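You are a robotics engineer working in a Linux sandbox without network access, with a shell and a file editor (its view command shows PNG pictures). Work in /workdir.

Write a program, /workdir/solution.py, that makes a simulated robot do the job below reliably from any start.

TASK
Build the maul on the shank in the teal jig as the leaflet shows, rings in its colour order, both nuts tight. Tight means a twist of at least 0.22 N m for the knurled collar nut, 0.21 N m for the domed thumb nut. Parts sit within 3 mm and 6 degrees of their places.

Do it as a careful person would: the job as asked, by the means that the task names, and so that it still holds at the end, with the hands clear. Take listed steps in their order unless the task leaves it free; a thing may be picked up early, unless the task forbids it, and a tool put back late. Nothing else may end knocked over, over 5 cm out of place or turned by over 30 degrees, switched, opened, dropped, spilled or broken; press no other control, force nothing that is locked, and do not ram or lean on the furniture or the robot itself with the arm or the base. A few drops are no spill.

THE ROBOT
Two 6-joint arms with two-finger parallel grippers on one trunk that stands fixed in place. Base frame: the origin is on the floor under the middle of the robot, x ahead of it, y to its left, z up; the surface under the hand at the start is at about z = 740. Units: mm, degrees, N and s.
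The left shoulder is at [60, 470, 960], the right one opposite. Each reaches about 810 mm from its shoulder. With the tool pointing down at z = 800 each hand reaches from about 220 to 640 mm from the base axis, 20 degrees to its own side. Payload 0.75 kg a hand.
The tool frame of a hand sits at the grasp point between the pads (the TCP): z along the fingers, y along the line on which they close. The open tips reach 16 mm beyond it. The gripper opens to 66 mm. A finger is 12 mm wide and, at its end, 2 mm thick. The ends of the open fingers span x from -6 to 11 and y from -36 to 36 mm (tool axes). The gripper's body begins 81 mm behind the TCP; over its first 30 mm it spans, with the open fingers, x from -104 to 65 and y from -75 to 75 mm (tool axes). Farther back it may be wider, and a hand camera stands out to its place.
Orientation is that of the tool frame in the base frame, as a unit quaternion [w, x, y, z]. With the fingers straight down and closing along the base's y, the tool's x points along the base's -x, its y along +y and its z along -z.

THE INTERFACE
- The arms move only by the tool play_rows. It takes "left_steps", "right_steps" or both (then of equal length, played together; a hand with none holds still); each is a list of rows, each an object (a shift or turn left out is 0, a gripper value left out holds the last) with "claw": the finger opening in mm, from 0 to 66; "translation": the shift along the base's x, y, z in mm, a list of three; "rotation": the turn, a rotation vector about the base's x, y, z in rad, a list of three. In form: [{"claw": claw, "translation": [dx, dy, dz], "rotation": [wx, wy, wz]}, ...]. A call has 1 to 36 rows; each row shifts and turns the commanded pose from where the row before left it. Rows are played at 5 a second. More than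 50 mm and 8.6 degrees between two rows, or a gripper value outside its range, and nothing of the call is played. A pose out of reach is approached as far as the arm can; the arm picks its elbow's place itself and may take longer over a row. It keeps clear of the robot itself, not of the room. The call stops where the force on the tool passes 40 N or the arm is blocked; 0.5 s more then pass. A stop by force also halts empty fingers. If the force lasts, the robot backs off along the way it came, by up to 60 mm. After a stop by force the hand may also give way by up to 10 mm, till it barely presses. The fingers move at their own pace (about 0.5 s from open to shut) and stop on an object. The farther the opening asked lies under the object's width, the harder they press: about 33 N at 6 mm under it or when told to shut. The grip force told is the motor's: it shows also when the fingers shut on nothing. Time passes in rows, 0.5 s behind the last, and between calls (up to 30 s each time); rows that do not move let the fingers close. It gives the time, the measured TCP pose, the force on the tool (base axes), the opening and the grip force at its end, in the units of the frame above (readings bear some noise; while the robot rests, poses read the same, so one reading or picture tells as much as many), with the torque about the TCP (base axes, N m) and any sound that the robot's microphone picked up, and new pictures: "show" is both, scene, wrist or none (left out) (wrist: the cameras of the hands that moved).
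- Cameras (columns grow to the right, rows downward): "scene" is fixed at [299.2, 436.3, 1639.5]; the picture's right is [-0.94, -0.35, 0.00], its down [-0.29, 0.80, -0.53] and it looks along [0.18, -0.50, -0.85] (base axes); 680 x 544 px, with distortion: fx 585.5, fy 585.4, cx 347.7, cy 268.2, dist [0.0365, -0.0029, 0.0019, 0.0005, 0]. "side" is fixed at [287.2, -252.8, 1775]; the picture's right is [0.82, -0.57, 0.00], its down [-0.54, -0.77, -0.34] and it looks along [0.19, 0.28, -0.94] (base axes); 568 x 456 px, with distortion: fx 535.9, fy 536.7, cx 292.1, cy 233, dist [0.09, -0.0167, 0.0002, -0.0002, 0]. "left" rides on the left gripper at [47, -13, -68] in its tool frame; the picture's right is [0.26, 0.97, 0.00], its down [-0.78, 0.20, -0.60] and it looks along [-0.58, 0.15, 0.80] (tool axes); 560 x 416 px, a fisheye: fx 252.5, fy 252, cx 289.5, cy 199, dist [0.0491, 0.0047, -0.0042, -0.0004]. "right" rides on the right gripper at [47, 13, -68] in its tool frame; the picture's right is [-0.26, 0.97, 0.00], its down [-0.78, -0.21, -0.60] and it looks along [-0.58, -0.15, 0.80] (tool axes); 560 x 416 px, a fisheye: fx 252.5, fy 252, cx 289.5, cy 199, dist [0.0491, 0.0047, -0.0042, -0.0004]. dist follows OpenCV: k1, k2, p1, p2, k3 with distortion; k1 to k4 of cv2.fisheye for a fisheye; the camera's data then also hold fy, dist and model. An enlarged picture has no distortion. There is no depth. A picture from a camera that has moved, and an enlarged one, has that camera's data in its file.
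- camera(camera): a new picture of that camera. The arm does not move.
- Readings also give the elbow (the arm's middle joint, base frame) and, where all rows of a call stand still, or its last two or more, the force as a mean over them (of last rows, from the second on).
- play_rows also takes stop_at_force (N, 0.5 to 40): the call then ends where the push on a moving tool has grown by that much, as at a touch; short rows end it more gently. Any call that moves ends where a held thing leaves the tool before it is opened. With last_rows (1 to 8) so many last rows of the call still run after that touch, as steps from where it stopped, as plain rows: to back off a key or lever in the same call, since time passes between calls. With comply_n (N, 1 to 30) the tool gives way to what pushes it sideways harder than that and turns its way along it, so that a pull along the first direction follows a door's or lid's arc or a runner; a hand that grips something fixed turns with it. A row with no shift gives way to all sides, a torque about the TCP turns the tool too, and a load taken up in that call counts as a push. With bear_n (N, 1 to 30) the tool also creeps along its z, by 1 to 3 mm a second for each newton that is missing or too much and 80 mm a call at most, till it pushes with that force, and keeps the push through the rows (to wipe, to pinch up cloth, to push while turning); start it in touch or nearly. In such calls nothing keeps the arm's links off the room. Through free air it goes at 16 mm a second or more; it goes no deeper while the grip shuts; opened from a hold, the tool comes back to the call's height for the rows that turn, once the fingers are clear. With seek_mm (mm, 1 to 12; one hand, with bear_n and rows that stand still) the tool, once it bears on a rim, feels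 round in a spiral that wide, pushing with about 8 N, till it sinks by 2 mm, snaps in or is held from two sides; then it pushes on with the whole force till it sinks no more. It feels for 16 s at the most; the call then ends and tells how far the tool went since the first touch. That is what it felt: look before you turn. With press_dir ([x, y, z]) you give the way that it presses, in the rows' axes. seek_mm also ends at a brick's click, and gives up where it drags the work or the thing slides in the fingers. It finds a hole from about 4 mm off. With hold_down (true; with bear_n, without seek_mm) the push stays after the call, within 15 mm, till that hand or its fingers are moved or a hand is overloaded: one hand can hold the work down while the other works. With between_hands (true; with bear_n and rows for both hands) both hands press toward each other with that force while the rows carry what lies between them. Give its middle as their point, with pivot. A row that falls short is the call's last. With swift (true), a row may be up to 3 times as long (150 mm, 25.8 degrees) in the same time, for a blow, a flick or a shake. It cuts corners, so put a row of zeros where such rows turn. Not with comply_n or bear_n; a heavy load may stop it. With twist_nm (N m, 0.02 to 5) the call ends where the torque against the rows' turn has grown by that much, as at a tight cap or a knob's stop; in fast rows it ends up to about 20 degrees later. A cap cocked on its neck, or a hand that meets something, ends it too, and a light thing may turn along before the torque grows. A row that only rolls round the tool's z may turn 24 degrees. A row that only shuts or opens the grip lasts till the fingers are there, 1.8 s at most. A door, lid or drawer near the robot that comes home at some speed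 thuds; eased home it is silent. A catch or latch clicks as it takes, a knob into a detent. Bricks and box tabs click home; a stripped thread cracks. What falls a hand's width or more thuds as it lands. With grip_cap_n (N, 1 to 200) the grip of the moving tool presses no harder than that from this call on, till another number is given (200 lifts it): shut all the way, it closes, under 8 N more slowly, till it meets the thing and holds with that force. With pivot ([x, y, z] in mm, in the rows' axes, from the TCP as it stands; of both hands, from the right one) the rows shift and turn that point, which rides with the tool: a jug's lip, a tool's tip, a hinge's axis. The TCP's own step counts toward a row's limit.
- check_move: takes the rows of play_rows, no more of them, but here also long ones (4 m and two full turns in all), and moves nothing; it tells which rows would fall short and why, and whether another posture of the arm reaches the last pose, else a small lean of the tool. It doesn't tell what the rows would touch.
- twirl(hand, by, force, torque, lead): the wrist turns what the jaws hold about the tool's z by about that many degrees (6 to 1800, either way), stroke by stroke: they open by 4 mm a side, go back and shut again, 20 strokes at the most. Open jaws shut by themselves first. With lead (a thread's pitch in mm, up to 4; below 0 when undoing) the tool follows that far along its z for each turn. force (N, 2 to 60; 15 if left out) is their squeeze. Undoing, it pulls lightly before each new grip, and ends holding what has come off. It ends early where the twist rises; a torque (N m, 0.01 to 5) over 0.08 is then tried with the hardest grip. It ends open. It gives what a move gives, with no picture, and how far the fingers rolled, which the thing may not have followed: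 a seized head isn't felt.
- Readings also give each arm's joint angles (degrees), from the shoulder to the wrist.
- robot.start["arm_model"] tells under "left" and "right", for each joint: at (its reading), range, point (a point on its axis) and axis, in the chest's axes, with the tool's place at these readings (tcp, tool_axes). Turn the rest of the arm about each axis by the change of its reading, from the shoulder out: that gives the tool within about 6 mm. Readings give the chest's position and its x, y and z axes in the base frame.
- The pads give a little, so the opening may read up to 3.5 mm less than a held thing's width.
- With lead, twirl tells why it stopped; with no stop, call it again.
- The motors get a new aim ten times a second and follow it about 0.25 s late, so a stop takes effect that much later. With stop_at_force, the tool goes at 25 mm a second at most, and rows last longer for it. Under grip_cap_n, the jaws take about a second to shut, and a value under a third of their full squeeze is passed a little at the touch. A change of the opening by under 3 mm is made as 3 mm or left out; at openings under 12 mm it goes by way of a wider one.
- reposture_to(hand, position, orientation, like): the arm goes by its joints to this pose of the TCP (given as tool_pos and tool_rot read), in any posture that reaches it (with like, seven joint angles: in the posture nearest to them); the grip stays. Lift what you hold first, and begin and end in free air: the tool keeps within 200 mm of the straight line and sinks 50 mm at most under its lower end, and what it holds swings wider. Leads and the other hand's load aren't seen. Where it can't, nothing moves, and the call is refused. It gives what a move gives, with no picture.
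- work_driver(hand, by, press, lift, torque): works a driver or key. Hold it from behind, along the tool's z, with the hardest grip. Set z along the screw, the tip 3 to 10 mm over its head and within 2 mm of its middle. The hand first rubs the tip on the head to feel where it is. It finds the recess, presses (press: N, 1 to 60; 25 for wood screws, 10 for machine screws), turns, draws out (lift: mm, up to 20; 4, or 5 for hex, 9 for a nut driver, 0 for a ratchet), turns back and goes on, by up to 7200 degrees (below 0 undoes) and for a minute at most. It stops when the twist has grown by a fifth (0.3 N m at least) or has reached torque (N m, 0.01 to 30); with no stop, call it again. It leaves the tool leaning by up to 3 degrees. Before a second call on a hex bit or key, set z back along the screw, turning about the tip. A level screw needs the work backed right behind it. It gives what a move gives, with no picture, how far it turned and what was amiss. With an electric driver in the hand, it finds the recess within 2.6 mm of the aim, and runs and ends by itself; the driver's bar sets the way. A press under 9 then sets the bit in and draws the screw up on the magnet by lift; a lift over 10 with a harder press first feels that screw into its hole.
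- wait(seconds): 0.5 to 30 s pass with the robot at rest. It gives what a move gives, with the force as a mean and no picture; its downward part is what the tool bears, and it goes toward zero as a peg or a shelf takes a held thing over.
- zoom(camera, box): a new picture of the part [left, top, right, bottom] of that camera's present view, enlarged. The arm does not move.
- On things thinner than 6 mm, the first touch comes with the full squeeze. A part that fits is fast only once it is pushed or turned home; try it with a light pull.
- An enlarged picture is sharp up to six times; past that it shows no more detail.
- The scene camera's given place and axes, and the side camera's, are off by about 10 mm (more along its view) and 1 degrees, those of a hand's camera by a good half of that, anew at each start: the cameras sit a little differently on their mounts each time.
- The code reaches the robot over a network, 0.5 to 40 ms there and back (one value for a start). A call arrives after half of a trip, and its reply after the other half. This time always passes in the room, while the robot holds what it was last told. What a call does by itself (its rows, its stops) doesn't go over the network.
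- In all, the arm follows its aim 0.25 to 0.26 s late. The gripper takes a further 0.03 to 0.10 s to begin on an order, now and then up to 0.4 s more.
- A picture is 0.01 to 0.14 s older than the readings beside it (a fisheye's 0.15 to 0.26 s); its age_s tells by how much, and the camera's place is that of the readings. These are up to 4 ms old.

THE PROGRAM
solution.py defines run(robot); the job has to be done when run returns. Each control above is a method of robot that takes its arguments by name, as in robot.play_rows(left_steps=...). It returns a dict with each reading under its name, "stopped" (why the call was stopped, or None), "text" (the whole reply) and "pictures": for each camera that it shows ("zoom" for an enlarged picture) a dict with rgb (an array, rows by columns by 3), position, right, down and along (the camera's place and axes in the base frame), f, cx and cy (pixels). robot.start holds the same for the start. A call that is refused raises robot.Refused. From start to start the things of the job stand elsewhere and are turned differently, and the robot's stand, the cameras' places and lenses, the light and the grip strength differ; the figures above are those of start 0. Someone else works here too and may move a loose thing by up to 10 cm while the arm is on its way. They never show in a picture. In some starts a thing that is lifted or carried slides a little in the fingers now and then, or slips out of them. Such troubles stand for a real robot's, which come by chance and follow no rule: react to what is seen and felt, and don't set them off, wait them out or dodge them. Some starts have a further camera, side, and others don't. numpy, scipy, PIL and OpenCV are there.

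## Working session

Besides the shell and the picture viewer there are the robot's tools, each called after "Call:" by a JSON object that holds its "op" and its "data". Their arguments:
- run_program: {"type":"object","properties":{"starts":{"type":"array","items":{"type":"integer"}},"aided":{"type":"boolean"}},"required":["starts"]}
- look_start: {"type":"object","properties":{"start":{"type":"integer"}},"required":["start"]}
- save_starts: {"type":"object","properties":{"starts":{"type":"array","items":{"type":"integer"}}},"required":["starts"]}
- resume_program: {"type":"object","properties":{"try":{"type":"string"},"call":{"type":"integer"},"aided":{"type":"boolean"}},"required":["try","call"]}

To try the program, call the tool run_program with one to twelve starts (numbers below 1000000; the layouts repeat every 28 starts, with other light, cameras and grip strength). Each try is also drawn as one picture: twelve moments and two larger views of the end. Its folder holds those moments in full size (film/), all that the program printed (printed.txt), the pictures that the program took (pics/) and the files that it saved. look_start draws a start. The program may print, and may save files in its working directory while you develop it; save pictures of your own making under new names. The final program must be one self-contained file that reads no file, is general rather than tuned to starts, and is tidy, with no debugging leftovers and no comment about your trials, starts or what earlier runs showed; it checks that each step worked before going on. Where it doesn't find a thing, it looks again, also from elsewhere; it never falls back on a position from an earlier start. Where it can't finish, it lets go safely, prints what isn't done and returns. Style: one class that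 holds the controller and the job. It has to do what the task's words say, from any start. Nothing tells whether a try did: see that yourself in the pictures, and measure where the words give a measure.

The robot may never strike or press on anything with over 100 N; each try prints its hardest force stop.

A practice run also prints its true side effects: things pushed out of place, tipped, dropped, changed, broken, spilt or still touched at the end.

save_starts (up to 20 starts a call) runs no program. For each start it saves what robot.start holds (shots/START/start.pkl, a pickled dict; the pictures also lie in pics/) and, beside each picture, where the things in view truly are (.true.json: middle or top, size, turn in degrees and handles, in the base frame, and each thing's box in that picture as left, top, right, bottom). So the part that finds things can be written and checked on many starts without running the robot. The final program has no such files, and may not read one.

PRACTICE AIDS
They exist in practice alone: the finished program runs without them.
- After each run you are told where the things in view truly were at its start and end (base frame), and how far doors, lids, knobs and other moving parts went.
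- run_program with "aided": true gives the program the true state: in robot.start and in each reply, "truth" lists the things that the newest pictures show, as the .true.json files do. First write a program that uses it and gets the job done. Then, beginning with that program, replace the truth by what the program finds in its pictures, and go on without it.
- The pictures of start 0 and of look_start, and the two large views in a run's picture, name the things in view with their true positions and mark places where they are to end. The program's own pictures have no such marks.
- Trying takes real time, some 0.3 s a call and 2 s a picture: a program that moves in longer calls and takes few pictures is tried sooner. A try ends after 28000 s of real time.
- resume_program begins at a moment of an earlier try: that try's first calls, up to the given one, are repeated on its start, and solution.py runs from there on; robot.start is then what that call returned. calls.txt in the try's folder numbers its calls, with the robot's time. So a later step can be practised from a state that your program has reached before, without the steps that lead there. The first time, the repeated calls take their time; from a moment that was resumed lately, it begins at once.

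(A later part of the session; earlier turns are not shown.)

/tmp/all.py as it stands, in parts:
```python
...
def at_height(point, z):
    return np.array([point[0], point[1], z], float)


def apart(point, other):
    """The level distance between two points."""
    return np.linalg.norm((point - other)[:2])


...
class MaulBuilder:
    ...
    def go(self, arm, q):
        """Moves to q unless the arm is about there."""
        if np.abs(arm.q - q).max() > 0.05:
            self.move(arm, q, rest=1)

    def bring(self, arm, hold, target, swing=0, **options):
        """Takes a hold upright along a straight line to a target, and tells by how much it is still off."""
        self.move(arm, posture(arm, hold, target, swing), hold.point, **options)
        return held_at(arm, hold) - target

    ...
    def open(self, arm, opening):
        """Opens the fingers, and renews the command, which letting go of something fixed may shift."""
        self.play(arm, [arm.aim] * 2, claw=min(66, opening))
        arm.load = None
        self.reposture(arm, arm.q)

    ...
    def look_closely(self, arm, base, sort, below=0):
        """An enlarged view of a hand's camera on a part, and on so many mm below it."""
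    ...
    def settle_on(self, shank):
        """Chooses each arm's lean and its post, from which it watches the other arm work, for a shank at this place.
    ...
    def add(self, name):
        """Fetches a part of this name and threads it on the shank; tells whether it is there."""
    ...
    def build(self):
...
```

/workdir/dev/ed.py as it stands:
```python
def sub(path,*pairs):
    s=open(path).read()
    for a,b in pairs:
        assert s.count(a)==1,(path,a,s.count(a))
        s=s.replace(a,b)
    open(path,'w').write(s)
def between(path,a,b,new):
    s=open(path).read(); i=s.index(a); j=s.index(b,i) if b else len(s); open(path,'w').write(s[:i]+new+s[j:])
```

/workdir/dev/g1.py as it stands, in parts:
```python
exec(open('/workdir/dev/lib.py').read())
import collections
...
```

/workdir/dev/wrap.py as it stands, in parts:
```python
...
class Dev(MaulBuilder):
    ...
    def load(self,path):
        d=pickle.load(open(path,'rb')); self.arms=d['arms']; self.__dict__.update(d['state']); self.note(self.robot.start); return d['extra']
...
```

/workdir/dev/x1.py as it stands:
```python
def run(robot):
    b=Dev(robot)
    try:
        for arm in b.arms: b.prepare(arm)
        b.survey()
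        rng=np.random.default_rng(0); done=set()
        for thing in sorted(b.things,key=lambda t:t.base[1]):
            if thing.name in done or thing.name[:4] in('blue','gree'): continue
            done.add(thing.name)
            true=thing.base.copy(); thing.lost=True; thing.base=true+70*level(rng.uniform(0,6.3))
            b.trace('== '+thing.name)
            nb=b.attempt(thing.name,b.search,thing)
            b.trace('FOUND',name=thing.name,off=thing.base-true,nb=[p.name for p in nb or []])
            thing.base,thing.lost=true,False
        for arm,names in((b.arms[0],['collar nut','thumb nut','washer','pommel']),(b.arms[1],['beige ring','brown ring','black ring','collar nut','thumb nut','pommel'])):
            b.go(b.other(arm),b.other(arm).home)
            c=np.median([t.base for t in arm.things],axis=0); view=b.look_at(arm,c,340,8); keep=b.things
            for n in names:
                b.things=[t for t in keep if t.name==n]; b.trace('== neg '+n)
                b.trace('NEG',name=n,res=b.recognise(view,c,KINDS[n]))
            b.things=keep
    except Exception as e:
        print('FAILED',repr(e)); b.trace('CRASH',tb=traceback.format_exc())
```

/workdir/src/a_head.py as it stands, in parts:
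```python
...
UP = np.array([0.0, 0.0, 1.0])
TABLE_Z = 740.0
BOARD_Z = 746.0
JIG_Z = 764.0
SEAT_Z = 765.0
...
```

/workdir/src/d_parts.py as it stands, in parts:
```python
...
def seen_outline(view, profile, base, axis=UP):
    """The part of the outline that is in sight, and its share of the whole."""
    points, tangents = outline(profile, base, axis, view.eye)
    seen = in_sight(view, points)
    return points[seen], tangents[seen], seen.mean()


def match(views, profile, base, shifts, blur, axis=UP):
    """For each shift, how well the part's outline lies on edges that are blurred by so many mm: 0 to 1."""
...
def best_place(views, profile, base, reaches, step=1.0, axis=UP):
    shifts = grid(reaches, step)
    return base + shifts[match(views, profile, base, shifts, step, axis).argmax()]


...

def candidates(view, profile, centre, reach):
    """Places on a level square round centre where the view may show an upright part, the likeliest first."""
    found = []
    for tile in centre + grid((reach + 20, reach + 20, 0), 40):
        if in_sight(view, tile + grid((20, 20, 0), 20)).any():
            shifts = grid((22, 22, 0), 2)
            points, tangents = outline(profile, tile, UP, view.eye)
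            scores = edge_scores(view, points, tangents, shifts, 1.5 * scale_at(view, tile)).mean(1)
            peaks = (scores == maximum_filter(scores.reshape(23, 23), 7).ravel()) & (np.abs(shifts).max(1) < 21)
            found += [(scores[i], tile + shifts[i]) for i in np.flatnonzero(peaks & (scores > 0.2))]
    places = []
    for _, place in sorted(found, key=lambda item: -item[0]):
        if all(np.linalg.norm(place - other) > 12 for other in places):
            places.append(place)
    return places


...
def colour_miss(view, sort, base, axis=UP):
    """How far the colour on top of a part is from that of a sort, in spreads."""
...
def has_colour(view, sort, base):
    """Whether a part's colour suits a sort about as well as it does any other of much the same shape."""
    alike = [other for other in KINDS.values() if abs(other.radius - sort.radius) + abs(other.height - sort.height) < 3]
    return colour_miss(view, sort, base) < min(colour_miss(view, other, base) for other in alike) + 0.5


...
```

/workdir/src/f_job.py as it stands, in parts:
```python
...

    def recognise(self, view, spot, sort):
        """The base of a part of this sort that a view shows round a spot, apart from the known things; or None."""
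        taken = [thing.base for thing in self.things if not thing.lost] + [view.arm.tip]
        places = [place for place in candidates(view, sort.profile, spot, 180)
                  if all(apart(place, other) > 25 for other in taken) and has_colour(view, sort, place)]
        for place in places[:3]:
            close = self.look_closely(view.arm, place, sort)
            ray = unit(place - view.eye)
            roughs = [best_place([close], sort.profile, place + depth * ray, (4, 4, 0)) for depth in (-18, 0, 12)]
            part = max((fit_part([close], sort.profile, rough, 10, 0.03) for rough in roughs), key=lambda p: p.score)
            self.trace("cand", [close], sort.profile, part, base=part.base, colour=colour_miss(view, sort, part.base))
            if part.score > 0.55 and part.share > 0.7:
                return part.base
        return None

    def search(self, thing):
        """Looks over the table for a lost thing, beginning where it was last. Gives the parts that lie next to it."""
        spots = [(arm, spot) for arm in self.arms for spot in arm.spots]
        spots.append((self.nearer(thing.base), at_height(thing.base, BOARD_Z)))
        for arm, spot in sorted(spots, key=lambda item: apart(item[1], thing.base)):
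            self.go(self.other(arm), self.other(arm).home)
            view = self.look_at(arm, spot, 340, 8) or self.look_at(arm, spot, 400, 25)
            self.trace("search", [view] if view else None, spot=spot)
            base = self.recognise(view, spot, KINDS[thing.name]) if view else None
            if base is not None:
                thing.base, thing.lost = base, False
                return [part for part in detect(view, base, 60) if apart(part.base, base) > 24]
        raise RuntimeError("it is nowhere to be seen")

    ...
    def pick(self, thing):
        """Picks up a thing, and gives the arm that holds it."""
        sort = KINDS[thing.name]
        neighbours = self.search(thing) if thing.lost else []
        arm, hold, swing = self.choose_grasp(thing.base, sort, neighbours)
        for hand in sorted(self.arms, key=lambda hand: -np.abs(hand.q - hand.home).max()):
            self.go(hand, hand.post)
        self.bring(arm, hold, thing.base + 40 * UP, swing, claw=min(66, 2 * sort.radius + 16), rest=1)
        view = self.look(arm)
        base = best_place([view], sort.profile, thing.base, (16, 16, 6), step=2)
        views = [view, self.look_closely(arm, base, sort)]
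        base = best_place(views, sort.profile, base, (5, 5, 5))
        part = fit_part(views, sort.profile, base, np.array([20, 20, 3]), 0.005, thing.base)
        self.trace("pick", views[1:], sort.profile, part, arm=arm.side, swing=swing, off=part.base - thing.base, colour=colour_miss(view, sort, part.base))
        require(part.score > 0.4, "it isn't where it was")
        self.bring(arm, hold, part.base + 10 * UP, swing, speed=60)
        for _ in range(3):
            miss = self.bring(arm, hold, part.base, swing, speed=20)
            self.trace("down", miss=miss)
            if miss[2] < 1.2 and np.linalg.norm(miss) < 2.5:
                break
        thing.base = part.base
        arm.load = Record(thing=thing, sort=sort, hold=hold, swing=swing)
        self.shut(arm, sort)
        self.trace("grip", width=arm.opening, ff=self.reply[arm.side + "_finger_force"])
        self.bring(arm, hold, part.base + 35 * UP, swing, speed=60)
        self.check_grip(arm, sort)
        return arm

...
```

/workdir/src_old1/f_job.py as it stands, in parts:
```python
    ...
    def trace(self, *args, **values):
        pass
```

```bash
cd /workdir; for s in 11 16; do cat runs/022_start$s/printed.txt | tail -3; grep -v -E " (sh|search|survey|settled) " runs/022_start$s/trace.txt | sed 's/ share=1 / /; s/tilt=\[[^]]*\]//' | cut -c1-170; done
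```

```text
132 joined things=pom gre bla blu bro bro bro thu red was bei bei hea red bla col finds=blu7 red5 bro6 gre9 bro6 bro6 bla8 bei4 bei4 red3 bla3 pom12 was5 thu6 hea4 bei1 c
132 == thumb nut 
135 cand base=[499 -384.71 747.30] colour=1.34 score=0.72  #1
135 FOUND name=thumb nut off=[-0.69 0.89 1.30] nb=['washer']
135 == washer 
139 cand base=[596.76 -359.43 754.17] colour=1.27 score=0.76  #3
139 FOUND name=washer off=[1.01 0.47 0.17] nb=['thumb nut']
139 == pommel 
143 cand base=[484.13 -316.43 741.91] colour=0.80 score=0.78  #5
143 FOUND name=pommel off=[0.78 0.95 -4.09] nb=['thumb nut', 'head', 'collar nut']
143 == collar nut 
147 cand base=[469.48 -243.75 733.50] colour=2.88 score=0.72  #7
147 FOUND name=collar nut off=[3.17 3.39 -12.50] nb=['pommel', 'head']
147 == head 
151 cand base=[565.65 -234.94 747.30] colour=1.01 score=0.76 share=0.87  #9
151 FOUND name=head off=[0.11 1.02 1.30] nb=['pommel', 'collar nut']
151 == red ring 
158 cand base=[515.95 70.17 747.34] colour=0.49 score=0.81  #11
158 FOUND name=red ring off=[-1.22 1.24 1.34] nb=['black ring', 'brown ring', 'beige ring', 'beige ring']
158 == beige ring 
162 cand base=[451.19 76.30 745.39] colour=0.34 score=0.71  #13
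162 FOUND name=beige ring off=[-0.23 0.87 -0.61] nb=['red ring', 'black ring', 'brown ring']
162 == black ring 
166 cand base=[523.04 134.30 746.90] colour=0.68 score=0.75  #15
166 FOUND name=black ring off=[-0.74 0.79 0.90] nb=['blue ring', 'red ring', 'green ring', 'brown ring', 'brown ring', 'beige ring', 'beige ring']
166 == brown ring 
172 cand base=[457.62 140.80 747.47] colour=0.66 score=0.77  #17
172 FOUND name=brown ring off=[-0.58 0.52 1.47] nb=['blue ring', 'green ring', 'red ring', 'black ring', 'beige ring']
176 == neg collar nut 
176 cand base=[470.09 202.60 725.79] colour=6.59 score=0.51  #18
176 cand base=[477.12 271.65 725.91] colour=6.20 score=0.46  #19
176 cand base=[525.30 57.73 721.90] colour=6.42 score=0.50 share=0.93  #20
176 NEG name=collar nut res=None
176 == neg thumb nut 
176 cand base=[586.64 255.09 767.41] colour=4.72 score=0.50  #21
176 cand base=[453.53 212.36 786.89] colour=6.37 score=0.82  #22
176 NEG name=thumb nut res=[453.53 212.36 786.89]
176 == neg washer 
176 cand base=[511.58 71.28 757.36] colour=6.76 score=0.26 share=0.88  #23
176 cand base=[594.15 127.44 747.94] colour=3.34 score=0.22  #24
176 cand base=[608.35 257.08 747.22] colour=2.84 score=0.20  #25
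176 NEG name=washer res=None
176 == neg pommel 
176 cand base=[704.84 38 745.14] colour=1.76 score=0.16  #26
176 NEG name=pommel res=None
185 == neg beige ring 
185 cand base=[463.96 -248.46 757.51] colour=2.80 score=0.56  #27
185 NEG name=beige ring res=[463.96 -248.46 757.51]
185 == neg brown ring 
185 cand base=[498.10 -388.11 745.68] colour=4.14 score=0.30  #28
185 NEG name=brown ring res=None
185 == neg black ring 
185 cand base=[465.85 -114.34 734.61] colour=3.07 score=0.19 share=0.47  #29
185 NEG name=black ring res=None
185 == neg collar nut 
185 cand base=[486.75 -317.56 725.69] colour=4.86 score=0.54  #30
185 cand base=[501.86 -391.37 728.67] colour=1.36 score=0.28  #31
185 cand base=[596.53 -360.14 741.01] colour=4.36 score=0.31 share=0.95  #32
185 NEG name=collar nut res=None
185 == neg thumb nut 
185 cand base=[474.26 -245.21 729.85] colour=3.90 score=0.48  #33
185 cand base=[468.44 -318.38 769.71] colour=5.07 score=0.37  #34
185 cand base=[598.21 -220.21 740.69] colour=4.93 score=0.32  #35
185 NEG name=thumb nut res=None
185 == neg pommel 
185 cand base=[467.46 -244.74 740.46] colour=3.69 score=0.56  #36
185 NEG name=pommel res=[467.46 -244.74 740.46]
133 joined things=pom bro bro gre col hea red bro bla was thu blu bei bla red bei finds=red6 blu5 bro7 bro6 gre7 bla6 bro8 bei5 red4 bla5 bei3 pom10 col7 hea7 was6 thu6
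133 == washer 
137 cand base=[553.66 -423.96 754.44] colour=0.33 score=0.72  #1
137 FOUND name=washer off=[0.55 0.40 0.44] nb=['pommel', 'thumb nut']
137 == thumb nut 
141 cand base=[459.25 -395.48 745.36] colour=0.59 score=0.63  #3
141 FOUND name=thumb nut off=[1.56 0.21 -0.64] nb=['pommel', 'washer']
141 == pommel 
145 cand base=[483.22 -329.73 733] colour=0.94 score=0.75  #5
145 FOUND name=pommel off=[3.86 -1.03 -13] nb=['collar nut', 'washer', 'thumb nut']
145 == head 
150 cand base=[592.95 -302.45 745.98] colour=0.44 score=0.79  #7
150 FOUND name=head off=[0.20 0.11 -0.02] nb=[]
150 == collar nut 
155 cand base=[501.23 -260.09 748.12] colour=0.87 score=0.67  #9
155 FOUND name=collar nut off=[-0.39 0.03 2.12] nb=['pommel', 'head']
155 == beige ring 
163 cand base=[495.14 63.98 748.69] colour=0.61 score=0.66  #11
163 FOUND name=beige ring off=[2 1.18 2.69] nb=['red ring', 'brown ring', 'black ring']
163 == red ring 
168 cand base=[561.74 67.37 750.15] colour=0.33 score=0.79  #13
168 FOUND name=red ring off=[2.43 0.37 4.15] nb=['brown ring', 'black ring', 'beige ring', 'beige ring']
168 == brown ring 
172 cand base=[490.31 128.35 749.74] colour=0.31 score=0.73  #15
172 FOUND name=brown ring off=[2.04 0.14 3.74] nb=['blue ring', 'red ring', 'green ring', 'black ring', 'beige ring']
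172 == black ring 
176 cand base=[555.97 133.10 747.56] colour=0.53 score=0.75  #17
176 FOUND name=black ring off=[1.93 0.17 1.56] nb=['blue ring', 'red ring', 'brown ring', 'green ring', 'brown ring', 'beige ring', 'beige ring']
179 == neg collar nut 
179 cand base=[489.79 195.59 721.29] colour=6.86 score=0.57  #18
179 NEG name=collar nut res=[489.79 195.59 721.29]
179 == neg thumb nut 
179 cand base=[471.85 192.19 786.93] colour=6.47 score=0.80  #19
179 NEG name=thumb nut res=[471.85 192.19 786.93]
179 == neg washer 
179 cand base=[569.02 64.66 732.63] colour=7.33 score=0.23  #20
179 cand base=[619.98 274.60 734.41] colour=3.06 score=0.24  #21
179 cand base=[559.29 269.77 726.91] colour=4.83 score=0.26  #22
179 NEG name=washer res=None
179 == neg pommel 
179 cand base=[709.03 -33.67 738.53] colour=0.18 score=0.11 share=0.90  #23
179 NEG name=pommel res=None
189 == neg beige ring 
189 cand base=[500.09 -260.60 757.18] colour=5.20 score=0.46  #24
189 cand base=[464.40 -401.94 728.31] colour=7.04 score=0.28  #25
189 cand base=[466.30 -239.75 764.92] colour=0.73 score=0.13  #26
189 NEG name=beige ring res=None
189 == neg brown ring 
189 cand base=[464.09 -401.97 728.62] colour=7.04 score=0.29  #27
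189 NEG name=brown ring res=None
189 == neg black ring 
189 NEG name=black ring res=None
189 == neg collar nut 
189 cand base=[485.88 -329.09 724.04] colour=4.40 score=0.54  #28
189 cand base=[462.71 -397 728.33] colour=1.12 score=0.22  #29
189 cand base=[552.71 -423.86 744.48] colour=4.20 score=0.25  #30
189 NEG name=collar nut res=None
189 == neg thumb nut 
189 cand base=[506.91 -253.32 739.52] colour=1.01 score=0.37  #31
189 cand base=[465.68 -327.26 766.85] colour=4.74 score=0.34  #32
189 cand base=[628.50 -299.28 748.40] colour=4.50 score=0.29  #33
189 NEG name=thumb nut res=None
189 == neg pommel 
189 cand base=[542.50 -418.49 762.91] colour=1.39 score=0.30  #34
189 cand base=[625.43 -309.54 761.67] colour=1.07 score=0.15  #35
189 cand base=[657.33 -289.94 731.89] colour=1.06 score=0.12  #36
189 NEG name=pommel res=None
```

```bash
cd /workdir; cat > /tmp/edit3.py <<'E'
import sys; sys.path.insert(0,'/workdir/dev')
from ed import sub, between
J='/workdir/src/f_job.py'
between(J,'    def recognise(self','    def search(self','''    def recognise(self, view, spot, sort):
        """The base of a part of this sort that a view shows round a spot, apart from the known things; or None."""
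        taken = [thing.base for thing in self.things if not thing.lost] + [view.arm.tip]
        places = [place for place in candidates(view, sort.profile, spot, 180)
                  if all(apart(place, other) > 25 for other in taken) and has_colour(view, sort, place)]
        for place in places[:3]:
            close = self.look_closely(view.arm, place, sort)
            grounds = {TABLE_Z, BOARD_Z, BOARD_Z + sort.rest} | ({JIG_Z} if apart(place, view.arm.tip) < 80 else set())
            part = max((fit_on_ground(close, sort.profile, place, z) for z in grounds), key=lambda part: part.score)
            self.trace("cand", [close], sort.profile, part, base=part.base, colour=colour_miss(view, sort, part.base))
            if part.score > 0.55 and part.share > 0.7:
                return part.base
        return None

''')
sub(J,("thing.base, (16, 16, 6), step=2)","thing.base, (16, 16, 8), step=2)"))
sub('/workdir/src/d_parts.py',
('def candidates(','''def fit_on_ground(view, profile, place, height):
    """Places an upright part at this height, about on the line of sight to a place."""
    ray = place - view.eye
    base = best_place([view], profile, place + (height - place[2]) / ray[2] * ray, (4, 4, 0))
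    base = best_place([view], profile, base, (1.5, 1.5, 3), step=0.5)
    return Record(base=base, axis=UP, score=match([view], profile, base, np.zeros((1, 3)), 0.3)[0],
                  share=seen_outline(view, profile, base)[2])


def candidates('''),
('''    return colour_miss(view, sort, base) < min(colour_miss(view, other, base) for other in alike) + 0.5''',
'''    return colour_miss(view, sort, base) < min(3.7, *(colour_miss(view, other, base) for other in alike)) + 0.5'''))
E
python3 /tmp/edit3.py
python3 - <<'E'
import pickle
print(pickle.load(open('/workdir/shots/11/start.pkl','rb'))['left_tool_pos'], pickle.load(open('/workdir/shots/18/start.pkl','rb'))['left_tool_pos'])
E
```

```text
[270.5, 101.9, 1085.4] [313.1, 164.9, 1094.9]
```

```bash
cd /workdir; sed -e 's/^def run(robot):/def searches(b):/' -e '/^    b=Dev(robot)/d' -e '/for arm in b.arms: b.prepare(arm)/d' -e '/^        b.survey()/d' dev/x1.py > /tmp/x1b.py; cat /tmp/x1b.py > dev/x2.py; cat >> dev/x2.py <<'E'
class Faulty(Dev):
    fired=set()
    def once(self,i):
        if len(self.stack)==i and i not in self.fired:
            self.fired.add(i); self.trace('FAULT',i=i); return True
    def survey(self):
        Dev.survey(self); searches(self)
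        for a in self.arms[::-1]: self.go(a,a.home)
    def choose_grasp(self,base,sort,nb):
        arm,hold,swing=Dev.choose_grasp(self,base,sort,nb)
        if self.once(2): swing=40
        if self.once(5): swing=-60
        return arm,hold,swing
    def thread(self,arm):
        load=arm.load
        if self.once(1) or self.once(11):
            self.settle_on(at_height(arm.tip,SEAT_Z)+[-18,18,0])
        if self.once(3):
            self.bring(arm,load.hold,arm.tip-110*arm.outward-90*UP); self.open(arm,50); raise RuntimeError('let fall')
        if self.once(6):
            self.bring(arm,load.hold,arm.tip-80*arm.outward+16*UP); self.bring(arm,load.hold,arm.tip-11*arm.outward+15*UP); self.open(arm,50); raise RuntimeError('let fall')
        Dev.thread(self,arm)
def run(robot):
    b=(Faulty if np.allclose(robot.start['left_tool_pos'],[270.5,101.9,1085.4],atol=0.5) else Dev)(robot)
    try: b.build()
    except Exception as e:
        print('FAILED',repr(e)); b.trace('CRASH',tb=traceback.format_exc())
E
dev/mk x2
```

```text
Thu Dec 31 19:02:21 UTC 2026
```

Call:
{"op": "run_program", "data": {"starts": [11,16,18,19,20,21,22]}}

```text
start 11: the program ran to its end; ended at 383 s after 221 calls; force stops 0; side effects: none; picture: runs/023_start11/film.png
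truly, at the start (base frame, mm): maul head middle [570.0, -236.0, 776.0], turned 104.0 degrees; steel head washer middle [600.0, -361.0, 757.0], turned 104.0 degrees; black leather ring middle [525.0, 133.0, 751.0], turned 84.0 degrees; red leather ring middle [473.0, 270.0, 751.0], turned 84.0 degrees; brown leather ring middle [597.0, 191.0, 751.0], turned 84.0 degrees; beige leather ring middle [452.0, 76.0, 751.0], turned 84.0 degrees; brown leather ring middle [539.0, 263.0, 751.0], turned 84.0 degrees; beige leather ring middle [590.0, 126.0, 751.0], turned 84.0 degrees; brown leather ring middle [459.0, 141.0, 751.0], turned 84.0 degrees; red leather ring middle [518.0, 69.0, 751.0], turned 84.0 degrees; black leather ring middle [604.0, 256.0, 751.0], turned 84.0 degrees; pommel ring middle [487.0, -318.0, 750.0], turned 104.0 degrees; knurled collar nut middle [470.0, -248.0, 754.0], turned 104.0 degrees; domed thumb nut middle [503.0, -386.0, 756.0], turned 104.0 degrees; maul shank middle [515.0, -80.0, 856.0], turned -90.0 degrees; blue leather ring middle [466.0, 205.0, 751.0], turned 84.0 degrees
truly, at the end (base frame, mm): maul head middle [515.0, -80.0, 795.0], turned 120.0 degrees; steel head washer middle [515.0, -81.0, 828.0], turned 134.0 degrees; black leather ring middle [525.0, 133.0, 751.0], turned 84.0 degrees; red leather ring middle [473.0, 270.0, 751.0], turned 84.0 degrees; brown leather ring middle [597.0, 191.0, 751.0], turned 84.0 degrees; beige leather ring middle [452.0, 76.0, 751.0], turned 84.0 degrees; brown leather ring middle [539.0, 263.0, 751.0], turned 84.0 degrees; beige leather ring middle [590.0, 126.0, 751.0], turned 84.0 degrees; brown leather ring middle [459.0, 141.0, 751.0], turned 84.0 degrees; red leather ring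 middle [518.0, 69.0, 751.0], turned 84.0 degrees; black leather ring middle [604.0, 256.0, 751.0], turned 84.0 degrees; pommel ring middle [487.0, -318.0, 750.0], turned 104.0 degrees; knurled collar nut middle [470.0, -248.0, 754.0], turned 104.0 degrees; domed thumb nut middle [503.0, -386.0, 756.0], turned 104.0 degrees; maul parts board middle [535.0, -306.0, 748.0], turned -76.0 degrees; maul shank middle [515.0, -80.0, 856.0], turned -90.0 degrees
Setback with the washer: the shank isn't where it was
Setback with the collar nut: the part isn't between the fingers
Setback with the right hand: a place is out of reach
Setback with the right hand: a place is out of reach
Setback with the right hand: a place is out of reach
Stopped, as the right hand doesn't get clear. Not fitted: collar nut, black ring, red ring, brown ring, beige ring, brown ring, beige ring, brown ring, red ring, black ring, pommel, thumb nut.

start 16: the program ran to its end; ended at 1274 s after 704 calls; force stops 0; side effects: none; picture: runs/023_start16/film.png
truly, at the start (base frame, mm): maul head middle [592.0, -302.0, 776.0], turned 72.0 degrees; steel head washer middle [552.0, -424.0, 757.0], turned 72.0 degrees; black leather ring middle [562.0, 127.0, 751.0], turned 94.0 degrees; red leather ring middle [487.0, 252.0, 751.0], turned 94.0 degrees; brown leather ring middle [623.0, 197.0, 751.0], turned 94.0 degrees; beige leather ring middle [502.0, 57.0, 751.0], turned 94.0 degrees; brown leather ring middle [552.0, 257.0, 751.0], turned 94.0 degrees; beige leather ring middle [628.0, 132.0, 751.0], turned 94.0 degrees; brown leather ring middle [497.0, 122.0, 751.0], turned 94.0 degrees; red leather ring middle [567.0, 62.0, 751.0], turned 94.0 degrees; black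 leather ring middle [618.0, 262.0, 751.0], turned 94.0 degrees; pommel ring middle [478.0, -328.0, 750.0], turned 72.0 degrees; knurled collar nut middle [501.0, -260.0, 754.0], turned 72.0 degrees; domed thumb nut middle [456.0, -395.0, 756.0], turned 72.0 degrees; maul shank middle [515.0, -80.0, 856.0], turned -90.0 degrees; maul jig middle [515.0, -80.0, 752.0], turned -90.0 degrees
truly, at the end (base frame, mm): maul head middle [515.0, -80.0, 795.0], turned 92.0 degrees; steel head washer middle [515.0, -80.0, 828.0], turned 100.0 degrees; black leather ring middle [515.0, -80.0, 852.0], turned 78.0 degrees; red leather ring middle [515.0, -80.0, 862.0], turned 71.0 degrees; brown leather ring middle [515.0, -80.0, 872.0], turned 67.0 degrees; beige leather ring middle [515.0, -80.0, 882.0], turned 81.0 degrees; brown leather ring middle [515.0, -80.0, 892.0], turned 60.0 degrees; beige leather ring middle [515.0, -80.0, 902.0], turned 66.0 degrees; brown leather ring middle [515.0, -80.0, 912.0], turned 74.0 degrees; red leather ring middle [515.0, -80.0, 922.0], turned 72.0 degrees; black leather ring middle [515.0, -80.0, 932.0], turned 51.0 degrees; pommel ring middle [515.0, -80.0, 941.0], turned 67.0 degrees; knurled collar nut middle [515.0, -80.0, 839.0], turned 77.0 degrees; domed thumb nut middle [515.0, -80.0, 956.0], turned 77.0 degrees; blue leather ring middle [492.0, 187.0, 751.0], turned 94.0 degrees; maul parts board middle [526.0, -345.0, 748.0], turned -108.0 degrees
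The collar nut is tight: it bears a twist of 0.42 N m.
The thumb nut is tight: it bears a twist of 0.28 N m.
The maul is built.

start 18: the program ran to its end; ended at 1384 s after 757 calls; force stops 0; side effects: none; picture: runs/023_start18/film.png
truly, at the start (base frame, mm): maul head middle [571.0, -233.0, 776.0], turned 106.0 degrees; steel head washer middle [607.0, -356.0, 757.0], turned 106.0 degrees; black leather ring middle [528.0, 128.0, 751.0], turned 93.0 degrees; red leather ring middle [455.0, 254.0, 751.0], turned 93.0 degrees; brown leather ring middle [590.0, 196.0, 751.0], turned 93.0 degrees; beige leather ring middle [465.0, 59.0, 751.0], turned 93.0 degrees; brown leather ring middle [521.0, 258.0, 751.0], turned 93.0 degrees; beige leather ring middle [594.0, 131.0, 751.0], turned 93.0 degrees; brown leather ring middle [462.0, 124.0, 751.0], turned 93.0 degrees; red leather ring middle [531.0, 63.0, 751.0], turned 93.0 degrees; black leather ring middle [587.0, 261.0, 751.0], turned 93.0 degrees; pommel ring middle [492.0, -318.0, 750.0], turned 106.0 degrees; knurled collar nut middle [472.0, -249.0, 754.0], turned 106.0 degrees; domed thumb nut middle [511.0, -386.0, 756.0], turned 106.0 degrees; maul shank middle [515.0, -80.0, 856.0], turned -90.0 degrees; maul jig middle [515.0, -80.0, 752.0], turned -90.0 degrees
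truly, at the end (base frame, mm): maul head middle [515.0, -80.0, 795.0], turned 111.0 degrees; steel head washer middle [515.0, -80.0, 828.0], turned 132.0 degrees; black leather ring middle [515.0, -80.0, 932.0], turned 66.0 degrees; red leather ring middle [515.0, -80.0, 862.0], turned 64.0 degrees; brown leather ring middle [515.0, -80.0, 872.0], turned 61.0 degrees; beige leather ring middle [515.0, -80.0, 882.0], turned 75.0 degrees; brown leather ring middle [515.0, -80.0, 892.0], turned 56.0 degrees; beige leather ring middle [515.0, -80.0, 902.0], turned 64.0 degrees; brown leather ring middle [515.0, -80.0, 912.0], turned 72.0 degrees; red leather ring middle [515.0, -80.0, 922.0], turned 71.0 degrees; black leather ring middle [515.0, -80.0, 852.0], turned 58.0 degrees; pommel ring middle [515.0, -80.0, 941.0], turned 101.0 degrees; knurled collar nut middle [515.0, -80.0, 839.0], turned 101.0 degrees; domed thumb nut middle [515.0, -80.0, 956.0], turned 115.0 degrees; blue leather ring middle [459.0, 189.0, 751.0], turned 93.0 degrees; maul parts board middle [540.0, -304.0, 748.0], turned -74.0 degrees
Setback with the head: stopped in row 5 (right hand): the held thing left the tool; the commanded pose is now the measured one
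The collar nut is tight: it bears a twist of 0.41 N m.
Setback with the black ring: it isn't where it was
Setback with the thumb nut: stopped in row 4 (right hand): the held thing left the tool; the commanded pose is now the measured one
The thumb nut is tight: it bears a twist of 0.41 N m.
The maul is built.

start 19: the program ran to its end; ended at 1310 s after 702 calls; force stops 0; side effects: none; picture: runs/023_start19/film.png
truly, at the start (base frame, mm): maul head middle [564.0, -276.0, 776.0], turned 112.0 degrees; steel head washer middle [612.0, -395.0, 757.0], turned 112.0 degrees; black leather ring middle [561.0, 133.0, 751.0], turned 92.0 degrees; red leather ring middle [491.0, 261.0, 751.0], turned 92.0 degrees; brown leather ring middle [625.0, 200.0, 751.0], turned 92.0 degrees; beige leather ring middle [496.0, 66.0, 751.0], turned 92.0 degrees; brown leather ring middle [557.0, 263.0, 751.0], turned 92.0 degrees; beige leather ring middle [626.0, 135.0, 751.0], turned 92.0 degrees; brown leather ring middle [495.0, 131.0, 751.0], turned 92.0 degrees; red leather ring middle [562.0, 68.0, 751.0], turned 92.0 degrees; black leather ring middle [623.0, 265.0, 751.0], turned 92.0 degrees; pommel ring middle [493.0, -369.0, 750.0], turned 112.0 degrees; knurled collar nut middle [467.0, -302.0, 754.0], turned 112.0 degrees; domed thumb nut middle [519.0, -434.0, 756.0], turned 112.0 degrees; maul shank middle [515.0, -80.0, 856.0], turned -90.0 degrees; blue leather ring middle [493.0, 196.0, 751.0], turned 92.0 degrees
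truly, at the end (base frame, mm): maul head middle [515.0, -80.0, 795.0], turned 129.0 degrees; steel head washer middle [515.0, -80.0, 828.0], turned 142.0 degrees; black leather ring middle [515.0, -80.0, 932.0], turned 52.0 degrees; red leather ring middle [515.0, -80.0, 862.0], turned 56.0 degrees; brown leather ring middle [515.0, -80.0, 912.0], turned 46.0 degrees; beige leather ring middle [515.0, -80.0, 902.0], turned 66.0 degrees; brown leather ring middle [515.0, -80.0, 872.0], turned 51.0 degrees; beige leather ring middle [515.0, -80.0, 882.0], turned 59.0 degrees; brown leather ring middle [515.0, -80.0, 892.0], turned 63.0 degrees; red leather ring middle [515.0, -80.0, 922.0], turned 58.0 degrees; black leather ring middle [515.0, -80.0, 852.0], turned 50.0 degrees; pommel ring middle [515.0, -80.0, 941.0], turned 120.0 degrees; knurled collar nut middle [515.0, -80.0, 839.0], turned 119.0 degrees; domed thumb nut middle [515.0, -80.0, 956.0], turned 126.0 degrees; blue leather ring middle [493.0, 196.0, 751.0], turned 92.0 degrees; maul parts board middle [540.0, -350.0, 748.0], turned -68.0 degrees
The collar nut is tight: it bears a twist of 0.41 N m.
The thumb nut is tight: it bears a twist of 0.34 N m.
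The maul is built.

start 20: the program ran to its end; ended at 1277 s after 688 calls; force stops 0; side effects: none; picture: runs/023_start20/film.png
truly, at the start (base frame, mm): maul head middle [611.0, -259.0, 776.0], turned 77.0 degrees; steel head washer middle [582.0, -384.0, 757.0], turned 77.0 degrees; black leather ring middle [558.0, 138.0, 751.0], turned 80.0 degrees; red leather ring middle [517.0, 278.0, 751.0], turned 80.0 degrees; brown leather ring middle [635.0, 190.0, 751.0], turned 80.0 degrees; beige leather ring middle [481.0, 86.0, 751.0], turned 80.0 degrees; brown leather ring middle [582.0, 266.0, 751.0], turned 80.0 degrees; beige leather ring middle [623.0, 126.0, 751.0], turned 80.0 degrees; brown leather ring middle [493.0, 150.0, 751.0], turned 80.0 degrees; red leather ring middle [546.0, 74.0, 751.0], turned 80.0 degrees; black leather ring middle [646.0, 254.0, 751.0], turned 80.0 degrees; pommel ring middle [500.0, -294.0, 750.0], turned 77.0 degrees; knurled collar nut middle [517.0, -224.0, 754.0], turned 77.0 degrees; domed thumb nut middle [484.0, -363.0, 756.0], turned 77.0 degrees; blue leather ring middle [505.0, 214.0, 751.0], turned 80.0 degrees; maul shank middle [515.0, -80.0, 856.0], turned -90.0 degrees
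truly, at the end (base frame, mm): maul head middle [515.0, -80.0, 795.0], turned 94.0 degrees; steel head washer middle [515.0, -80.0, 828.0], turned 106.0 degrees; black leather ring middle [515.0, -80.0, 852.0], turned 58.0 degrees; red leather ring middle [515.0, -80.0, 862.0], turned 46.0 degrees; brown leather ring middle [515.0, -80.0, 872.0], turned 47.0 degrees; beige leather ring middle [515.0, -80.0, 902.0], turned 57.0 degrees; brown leather ring middle [515.0, -80.0, 892.0], turned 39.0 degrees; beige leather ring middle [515.0, -80.0, 882.0], turned 50.0 degrees; brown leather ring middle [515.0, -80.0, 912.0], turned 50.0 degrees; red leather ring middle [515.0, -80.0, 922.0], turned 51.0 degrees; black leather ring middle [515.0, -80.0, 932.0], turned 32.0 degrees; pommel ring middle [515.0, -80.0, 941.0], turned 80.0 degrees; knurled collar nut middle [515.0, -80.0, 839.0], turned 79.0 degrees; domed thumb nut middle [515.0, -80.0, 956.0], turned 81.0 degrees; blue leather ring middle [505.0, 214.0, 751.0], turned 80.0 degrees; maul parts board middle [549.0, -305.0, 748.0], turned -103.0 degrees
The collar nut is tight: it bears a twist of 0.41 N m.
The thumb nut is tight: it bears a twist of 0.38 N m.
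The maul is built.

start 21: the program ran to its end; ended at 1311 s after 716 calls; force stops 0; side effects: none; picture: runs/023_start21/film.png
truly, at the start (base frame, mm): maul head middle [592.0, -312.0, 776.0], turned 59.0 degrees; steel head washer middle [526.0, -421.0, 757.0], turned 59.0 degrees; black leather ring middle [518.0, 127.0, 751.0], turned 78.0 degrees; red leather ring middle [481.0, 268.0, 751.0], turned 78.0 degrees; brown leather ring middle [596.0, 177.0, 751.0], turned 78.0 degrees; beige leather ring middle [440.0, 77.0, 751.0], turned 78.0 degrees; brown leather ring middle [545.0, 254.0, 751.0], turned 78.0 degrees; beige leather ring middle [583.0, 113.0, 751.0], turned 78.0 degrees; brown leather ring middle [454.0, 141.0, 751.0], turned 78.0 degrees; red leather ring middle [505.0, 63.0, 751.0], turned 78.0 degrees; black leather ring middle [610.0, 240.0, 751.0], turned 78.0 degrees; pommel ring middle [475.0, -312.0, 750.0], turned 59.0 degrees; knurled collar nut middle [512.0, -250.0, 754.0], turned 59.0 degrees; domed thumb nut middle [439.0, -372.0, 756.0], turned 59.0 degrees; blue leather ring middle [467.0, 204.0, 751.0], turned 78.0 degrees; maul shank middle [515.0, -80.0, 856.0], turned -90.0 degrees
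truly, at the end (base frame, mm): maul head middle [515.0, -80.0, 795.0], turned 80.0 degrees; steel head washer middle [515.0, -80.0, 828.0], turned 90.0 degrees; black leather ring middle [515.0, -80.0, 852.0], turned 60.0 degrees; red leather ring middle [515.0, -80.0, 862.0], turned 47.0 degrees; brown leather ring middle [515.0, -80.0, 872.0], turned 47.0 degrees; beige leather ring middle [515.0, -80.0, 882.0], turned 63.0 degrees; brown leather ring middle [515.0, -80.0, 892.0], turned 39.0 degrees; beige leather ring middle [515.0, -80.0, 902.0], turned 50.0 degrees; brown leather ring middle [515.0, -80.0, 912.0], turned 45.0 degrees; red leather ring middle [515.0, -80.0, 922.0], turned 51.0 degrees; black leather ring middle [515.0, -80.0, 932.0], turned 29.0 degrees; pommel ring middle [515.0, -80.0, 941.0], turned 56.0 degrees; knurled collar nut middle [515.0, -80.0, 839.0], turned 63.0 degrees; domed thumb nut middle [515.0, -80.0, 956.0], turned 64.0 degrees; blue leather ring middle [467.0, 204.0, 751.0], turned 78.0 degrees; maul parts board middle [518.0, -337.0, 748.0], turned -121.0 degrees
The collar nut is tight: it bears a twist of 0.42 N m.
Setback with the beige ring: it isn't where it was
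The thumb nut is tight: it bears a twist of 0.33 N m.
The maul is built.

start 22: the program ran to its end; ended at 1317 s after 703 calls; force stops 0; side effects: none; picture: runs/023_start22/film.png
truly, at the start (base frame, mm): maul head middle [586.0, -294.0, 776.0], turned 68.0 degrees; steel head washer middle [538.0, -413.0, 757.0], turned 68.0 degrees; black leather ring middle [545.0, 137.0, 751.0], turned 102.0 degrees; red leather ring middle [454.0, 251.0, 751.0], turned 102.0 degrees; brown leather ring middle [596.0, 215.0, 751.0], turned 102.0 degrees; beige leather ring middle [494.0, 60.0, 751.0], turned 102.0 degrees; brown leather ring middle [518.0, 264.0, 751.0], turned 102.0 degrees; beige leather ring middle [610.0, 151.0, 751.0], turned 102.0 degrees; brown leather ring middle [480.0, 124.0, 751.0], turned 102.0 degrees; red leather ring middle [559.0, 74.0, 751.0], turned 102.0 degrees; black leather ring middle [583.0, 278.0, 751.0], turned 102.0 degrees; pommel ring middle [471.0, -313.0, 750.0], turned 68.0 degrees; knurled collar nut middle [497.0, -246.0, 754.0], turned 68.0 degrees; domed thumb nut middle [445.0, -378.0, 756.0], turned 68.0 degrees; maul shank middle [515.0, -80.0, 856.0], turned -90.0 degrees; maul jig middle [515.0, -80.0, 752.0], turned -90.0 degrees
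truly, at the end (base frame, mm): maul head middle [515.0, -80.0, 795.0], turned 88.0 degrees; steel head washer middle [515.0, -80.0, 828.0], turned 104.0 degrees; black leather ring middle [515.0, -80.0, 932.0], turned 67.0 degrees; red leather ring middle [515.0, -80.0, 862.0], turned 77.0 degrees; brown leather ring middle [515.0, -80.0, 892.0], turned 68.0 degrees; beige leather ring middle [515.0, -80.0, 882.0], turned 87.0 degrees; brown leather ring middle [515.0, -80.0, 872.0], turned 70.0 degrees; beige leather ring middle [515.0, -80.0, 902.0], turned 71.0 degrees; brown leather ring middle [515.0, -80.0, 912.0], turned 78.0 degrees; red leather ring middle [515.0, -80.0, 922.0], turned 75.0 degrees; black leather ring middle [515.0, -80.0, 852.0], turned 80.0 degrees; pommel ring middle [515.0, -80.0, 941.0], turned 65.0 degrees; knurled collar nut middle [515.0, -80.0, 839.0], turned 72.0 degrees; domed thumb nut middle [515.0, -80.0, 956.0], turned 71.0 degrees; blue leather ring middle [467.0, 187.0, 751.0], turned 102.0 degrees; maul parts board middle [517.0, -331.0, 748.0], turned -112.0 degrees
The collar nut is tight: it bears a twist of 0.52 N m.
Setback with the pommel: it isn't where it was
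The thumb nut is tight: it bears a twist of 0.35 N m.
The maul is built.
```

```bash
cd /workdir; d=runs/023_start11; grep -E " (FOUND|NEG) " $d/trace.txt | sed 's/nb=.*//' | cut -c1-80; grep " cand " $d/trace.txt | sed 's/.*colour=/c/; s/ share.*//; s/ score=/ s/' | tr '\n' ';'; echo; awk '$1>=232' $d/trace.txt | sed 's/ share=1 / /; s/tilt=\[[^]]*\]//' | cut -c1-150; tail -12 $d/calls.txt
```

```text
146 FOUND name=thumb nut off=[-0.57 1.94 1.50] 
151 FOUND name=washer off=[1.54 -0.24 -2.50] 
155 FOUND name=pommel off=[1.06 1.16 -6.50] 
159 FOUND name=collar nut off=[1.27 1.57 -8.50] 
163 FOUND name=head off=[-0.02 0.34 0.50] 
170 FOUND name=red ring off=[0.30 1.44 0] 
175 FOUND name=beige ring off=[1.58 1.47 -1.50] 
179 FOUND name=black ring off=[0.36 1.47 2] 
184 FOUND name=brown ring off=[1.79 1.94 -0.50] 
189 NEG name=collar nut res=None
189 NEG name=thumb nut res=None
189 NEG name=washer res=None
189 NEG name=pommel res=None
197 NEG name=beige ring res=None
197 NEG name=brown ring res=None
197 NEG name=black ring res=None
197 NEG name=collar nut res=None
197 NEG name=thumb nut res=None
197 NEG name=pommel res=None
c1.40 s0.72;c1.26 s0.75;c0.88 s0.77;c2.98 s0.71;c1.16 s0.75;c0.53 s0.82;c0.52 s0.71;c0.65 s0.75;c0.55 s0.76;c3.56 s0.30;c3.36 s0.32;c3.50 s0.35;c3.33 s0.32;c3.28 s0.30;c3.16 s0.34;c3.25 s0.21;c2.95 s0.24;c4.31 s0.20;c2.64 s0.42;c0.66 s0.14;c0.47 s0.12;c4.50 s0.31;c3.27 s0.20;c0.89 s0.28;c2.73 s0.13;c3.77 s0.14;c4.06 s0.45;c4.06 s0.30;c3.85 s0.23;c2.67 s0.54;c0.72 s0.30;c0.87 s0.15;c1.49 s0.76;
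232 held off=[-0.01 -0.02 0.07] score=0.55 share=0.70  #46
232 on own=[0.74 -0.83 9.40] depth=9.33 force=[6.60 6.30 0.10]
234 in height=920.39 miss=[-1.51 -0.40 -1.60] force=[1.50 0.70 1.50]
236 in height=890.39 miss=[-1.17 0.60 -1.05] force=[1.40 0 1.30]
238 in height=860.39 miss=[-1.49 0.53 -1.09] force=[1 0.90 1]
240 in height=830.39 miss=[-1.13 -0.03 -1.39] force=[2.10 2.20 1.90]
242 in height=800.39 miss=[-0.97 0.30 -1.12] force=[1.20 0.80 0.70]
244 in height=770.39 miss=[-0.58 0.38 0.24] force=[1.90 1.60 0.90]
245 in height=768.79 miss=[-0.05 0.77 1.34] force=[-5.90 -5 2.40]
252 seat off=[0.80 -0.56 -0.74] colour=1.51 score=0.71  #47
252 saved s1 time=252.40
252 == washer 
256 pick arm=right swing=0 off=[0.28 -1.47 0.49] colour=0.62 score=0.77  #48
260 down miss=[1.08 -1.15 1.75]
262 down miss=[1.36 -0.70 1.56]
263 down miss=[-0.26 -0.22 -0.03]
264 grip width=45.10 ff=26.90
266 FAULT i=1
266 settled shank=[493.74 -61.83 765] lean=[39 35]
271 held off=[0.35 0.40 0.44] score=0.66 share=0.93  #49
271 held off=[-0.62 3.19 -1.77] score=0.49 share=0.64  #50
271 shank off=[-2.12 5.24 0.59] score=0.07 share=0.46  #51
271 SETBACK why=the shank isn't where it was
290 seat off=[-1.11 6.31 11.25] colour=1.12 score=0.36  #52
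290 seat off=[-4.43 5.68 12.08] colour=3.39 score=0.10  #53
290 seat off=[-3.06 8.41 13.08] colour=1.22 score=0.47  #54
290 seat off=[-4.60 5.42 11.79] colour=3.25 score=0.11  #55
299 settled shank=[512 -78 765] lean=[46 35]
302 search spot=[596.96 -359.88 746] #56
302 cand base=[602.46 -358.38 744.50] colour=1.49 score=0.76  #57
314 pick arm=right swing=0 off=[-4.54 -2.44 10.02] colour=0.57 score=0.76  #58
318 down miss=[-2.17 -0.50 -1.79]
319 down miss=[-0.34 0.24 -0.56]
320 grip width=45.10 ff=26.30
328 held off=[0.06 0.13 0.84] score=0.70 share=0.91  #59
328 held off=[0.21 2.98 -2.44] score=0.52 share=0.69  #60
328 shank off=[0.65 -1.38 0.18] score=0.51 share=0.35  #61
328 shank off=[-0.41 -1.60 2.19] score=0.55 share=0.38  #62
328 tip tip=[511.89 -79.92 960.19] shift=[0.21 2.98 -2.44]
331 over miss=[-0.42 0.19 -2.81]
333 held off=[-0.58 0.03 0.57] score=0.57 share=0.67  #63
333 on own=[0.29 -0.16 12.31] depth=11.74 force=[-0.50 -0.40 1.20]
335 in height=917.88 miss=[0.01 0.20 -1.04] force=[-0.40 1.10 1.40]
337 in height=887.88 miss=[0.79 -0.14 -0.10] force=[1 1.40 1.50]
339 in height=857.88 miss=[-0.24 -1.19 -0.68] force=[2 1.60 2.40]
341 in height=833.19 miss=[-0.42 0.64 -0.20] force=[1.50 1.60 2.10]
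348 seat off=[-0.75 1.28 0.71] colour=0.22 score=0.49  #64
348 saved s2 time=347.80
348 == collar nut 
348 FAULT i=2
353 pick arm=right swing=40 off=[0.24 -1.03 0.54] colour=0.67 score=0.77  #65
364 ODD text=right hand out of reach, approached as far as the arm can: row 11 (row 11: joint 4, 6 at its end (1 is at the shoulder); short by 2.0 mm 
364 down miss=[2.19 -0.67 10.78]
364 ODD text=right hand out of reach, approached as far as the arm can: row 1 (row 1: joint 4, 6 at its end (1 is at the shoulder); short by 2.0 mm an
368 down miss=[2.22 4.48 17.74]
372 ODD text=right hand out of reach, approached as far as the arm can: row 12 (row 12: joint 4, 6 at its end (1 is at the shoulder); short by 2.0 mm 
372 down miss=[9.58 3.25 32.45]
373 SETBACK why=the part isn't between the fingers
375 SETBACK why=a place is out of reach
375 SETBACK why=a place is out of reach
375 SETBACK why=a place is out of reach
382 ODD text=right hand out of reach, approached as far as the arm can: row 15 (row 15: joint 4, 6 at its end (1 is at the shoulder); short by 1.0 mm 
210 353.1 s zoom
211 360.4 s play_rows
212 363.5 s play_rows
213 364.3 s play_rows
214 368.3 s play_rows
215 371.6 s play_rows
216 372.8 s play_rows
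217 374.5 s play_rows
218 375.3 s reposture_to
219 378.4 s play_rows
220 382.1 s play_rows
221 383.2 s play_rows
```

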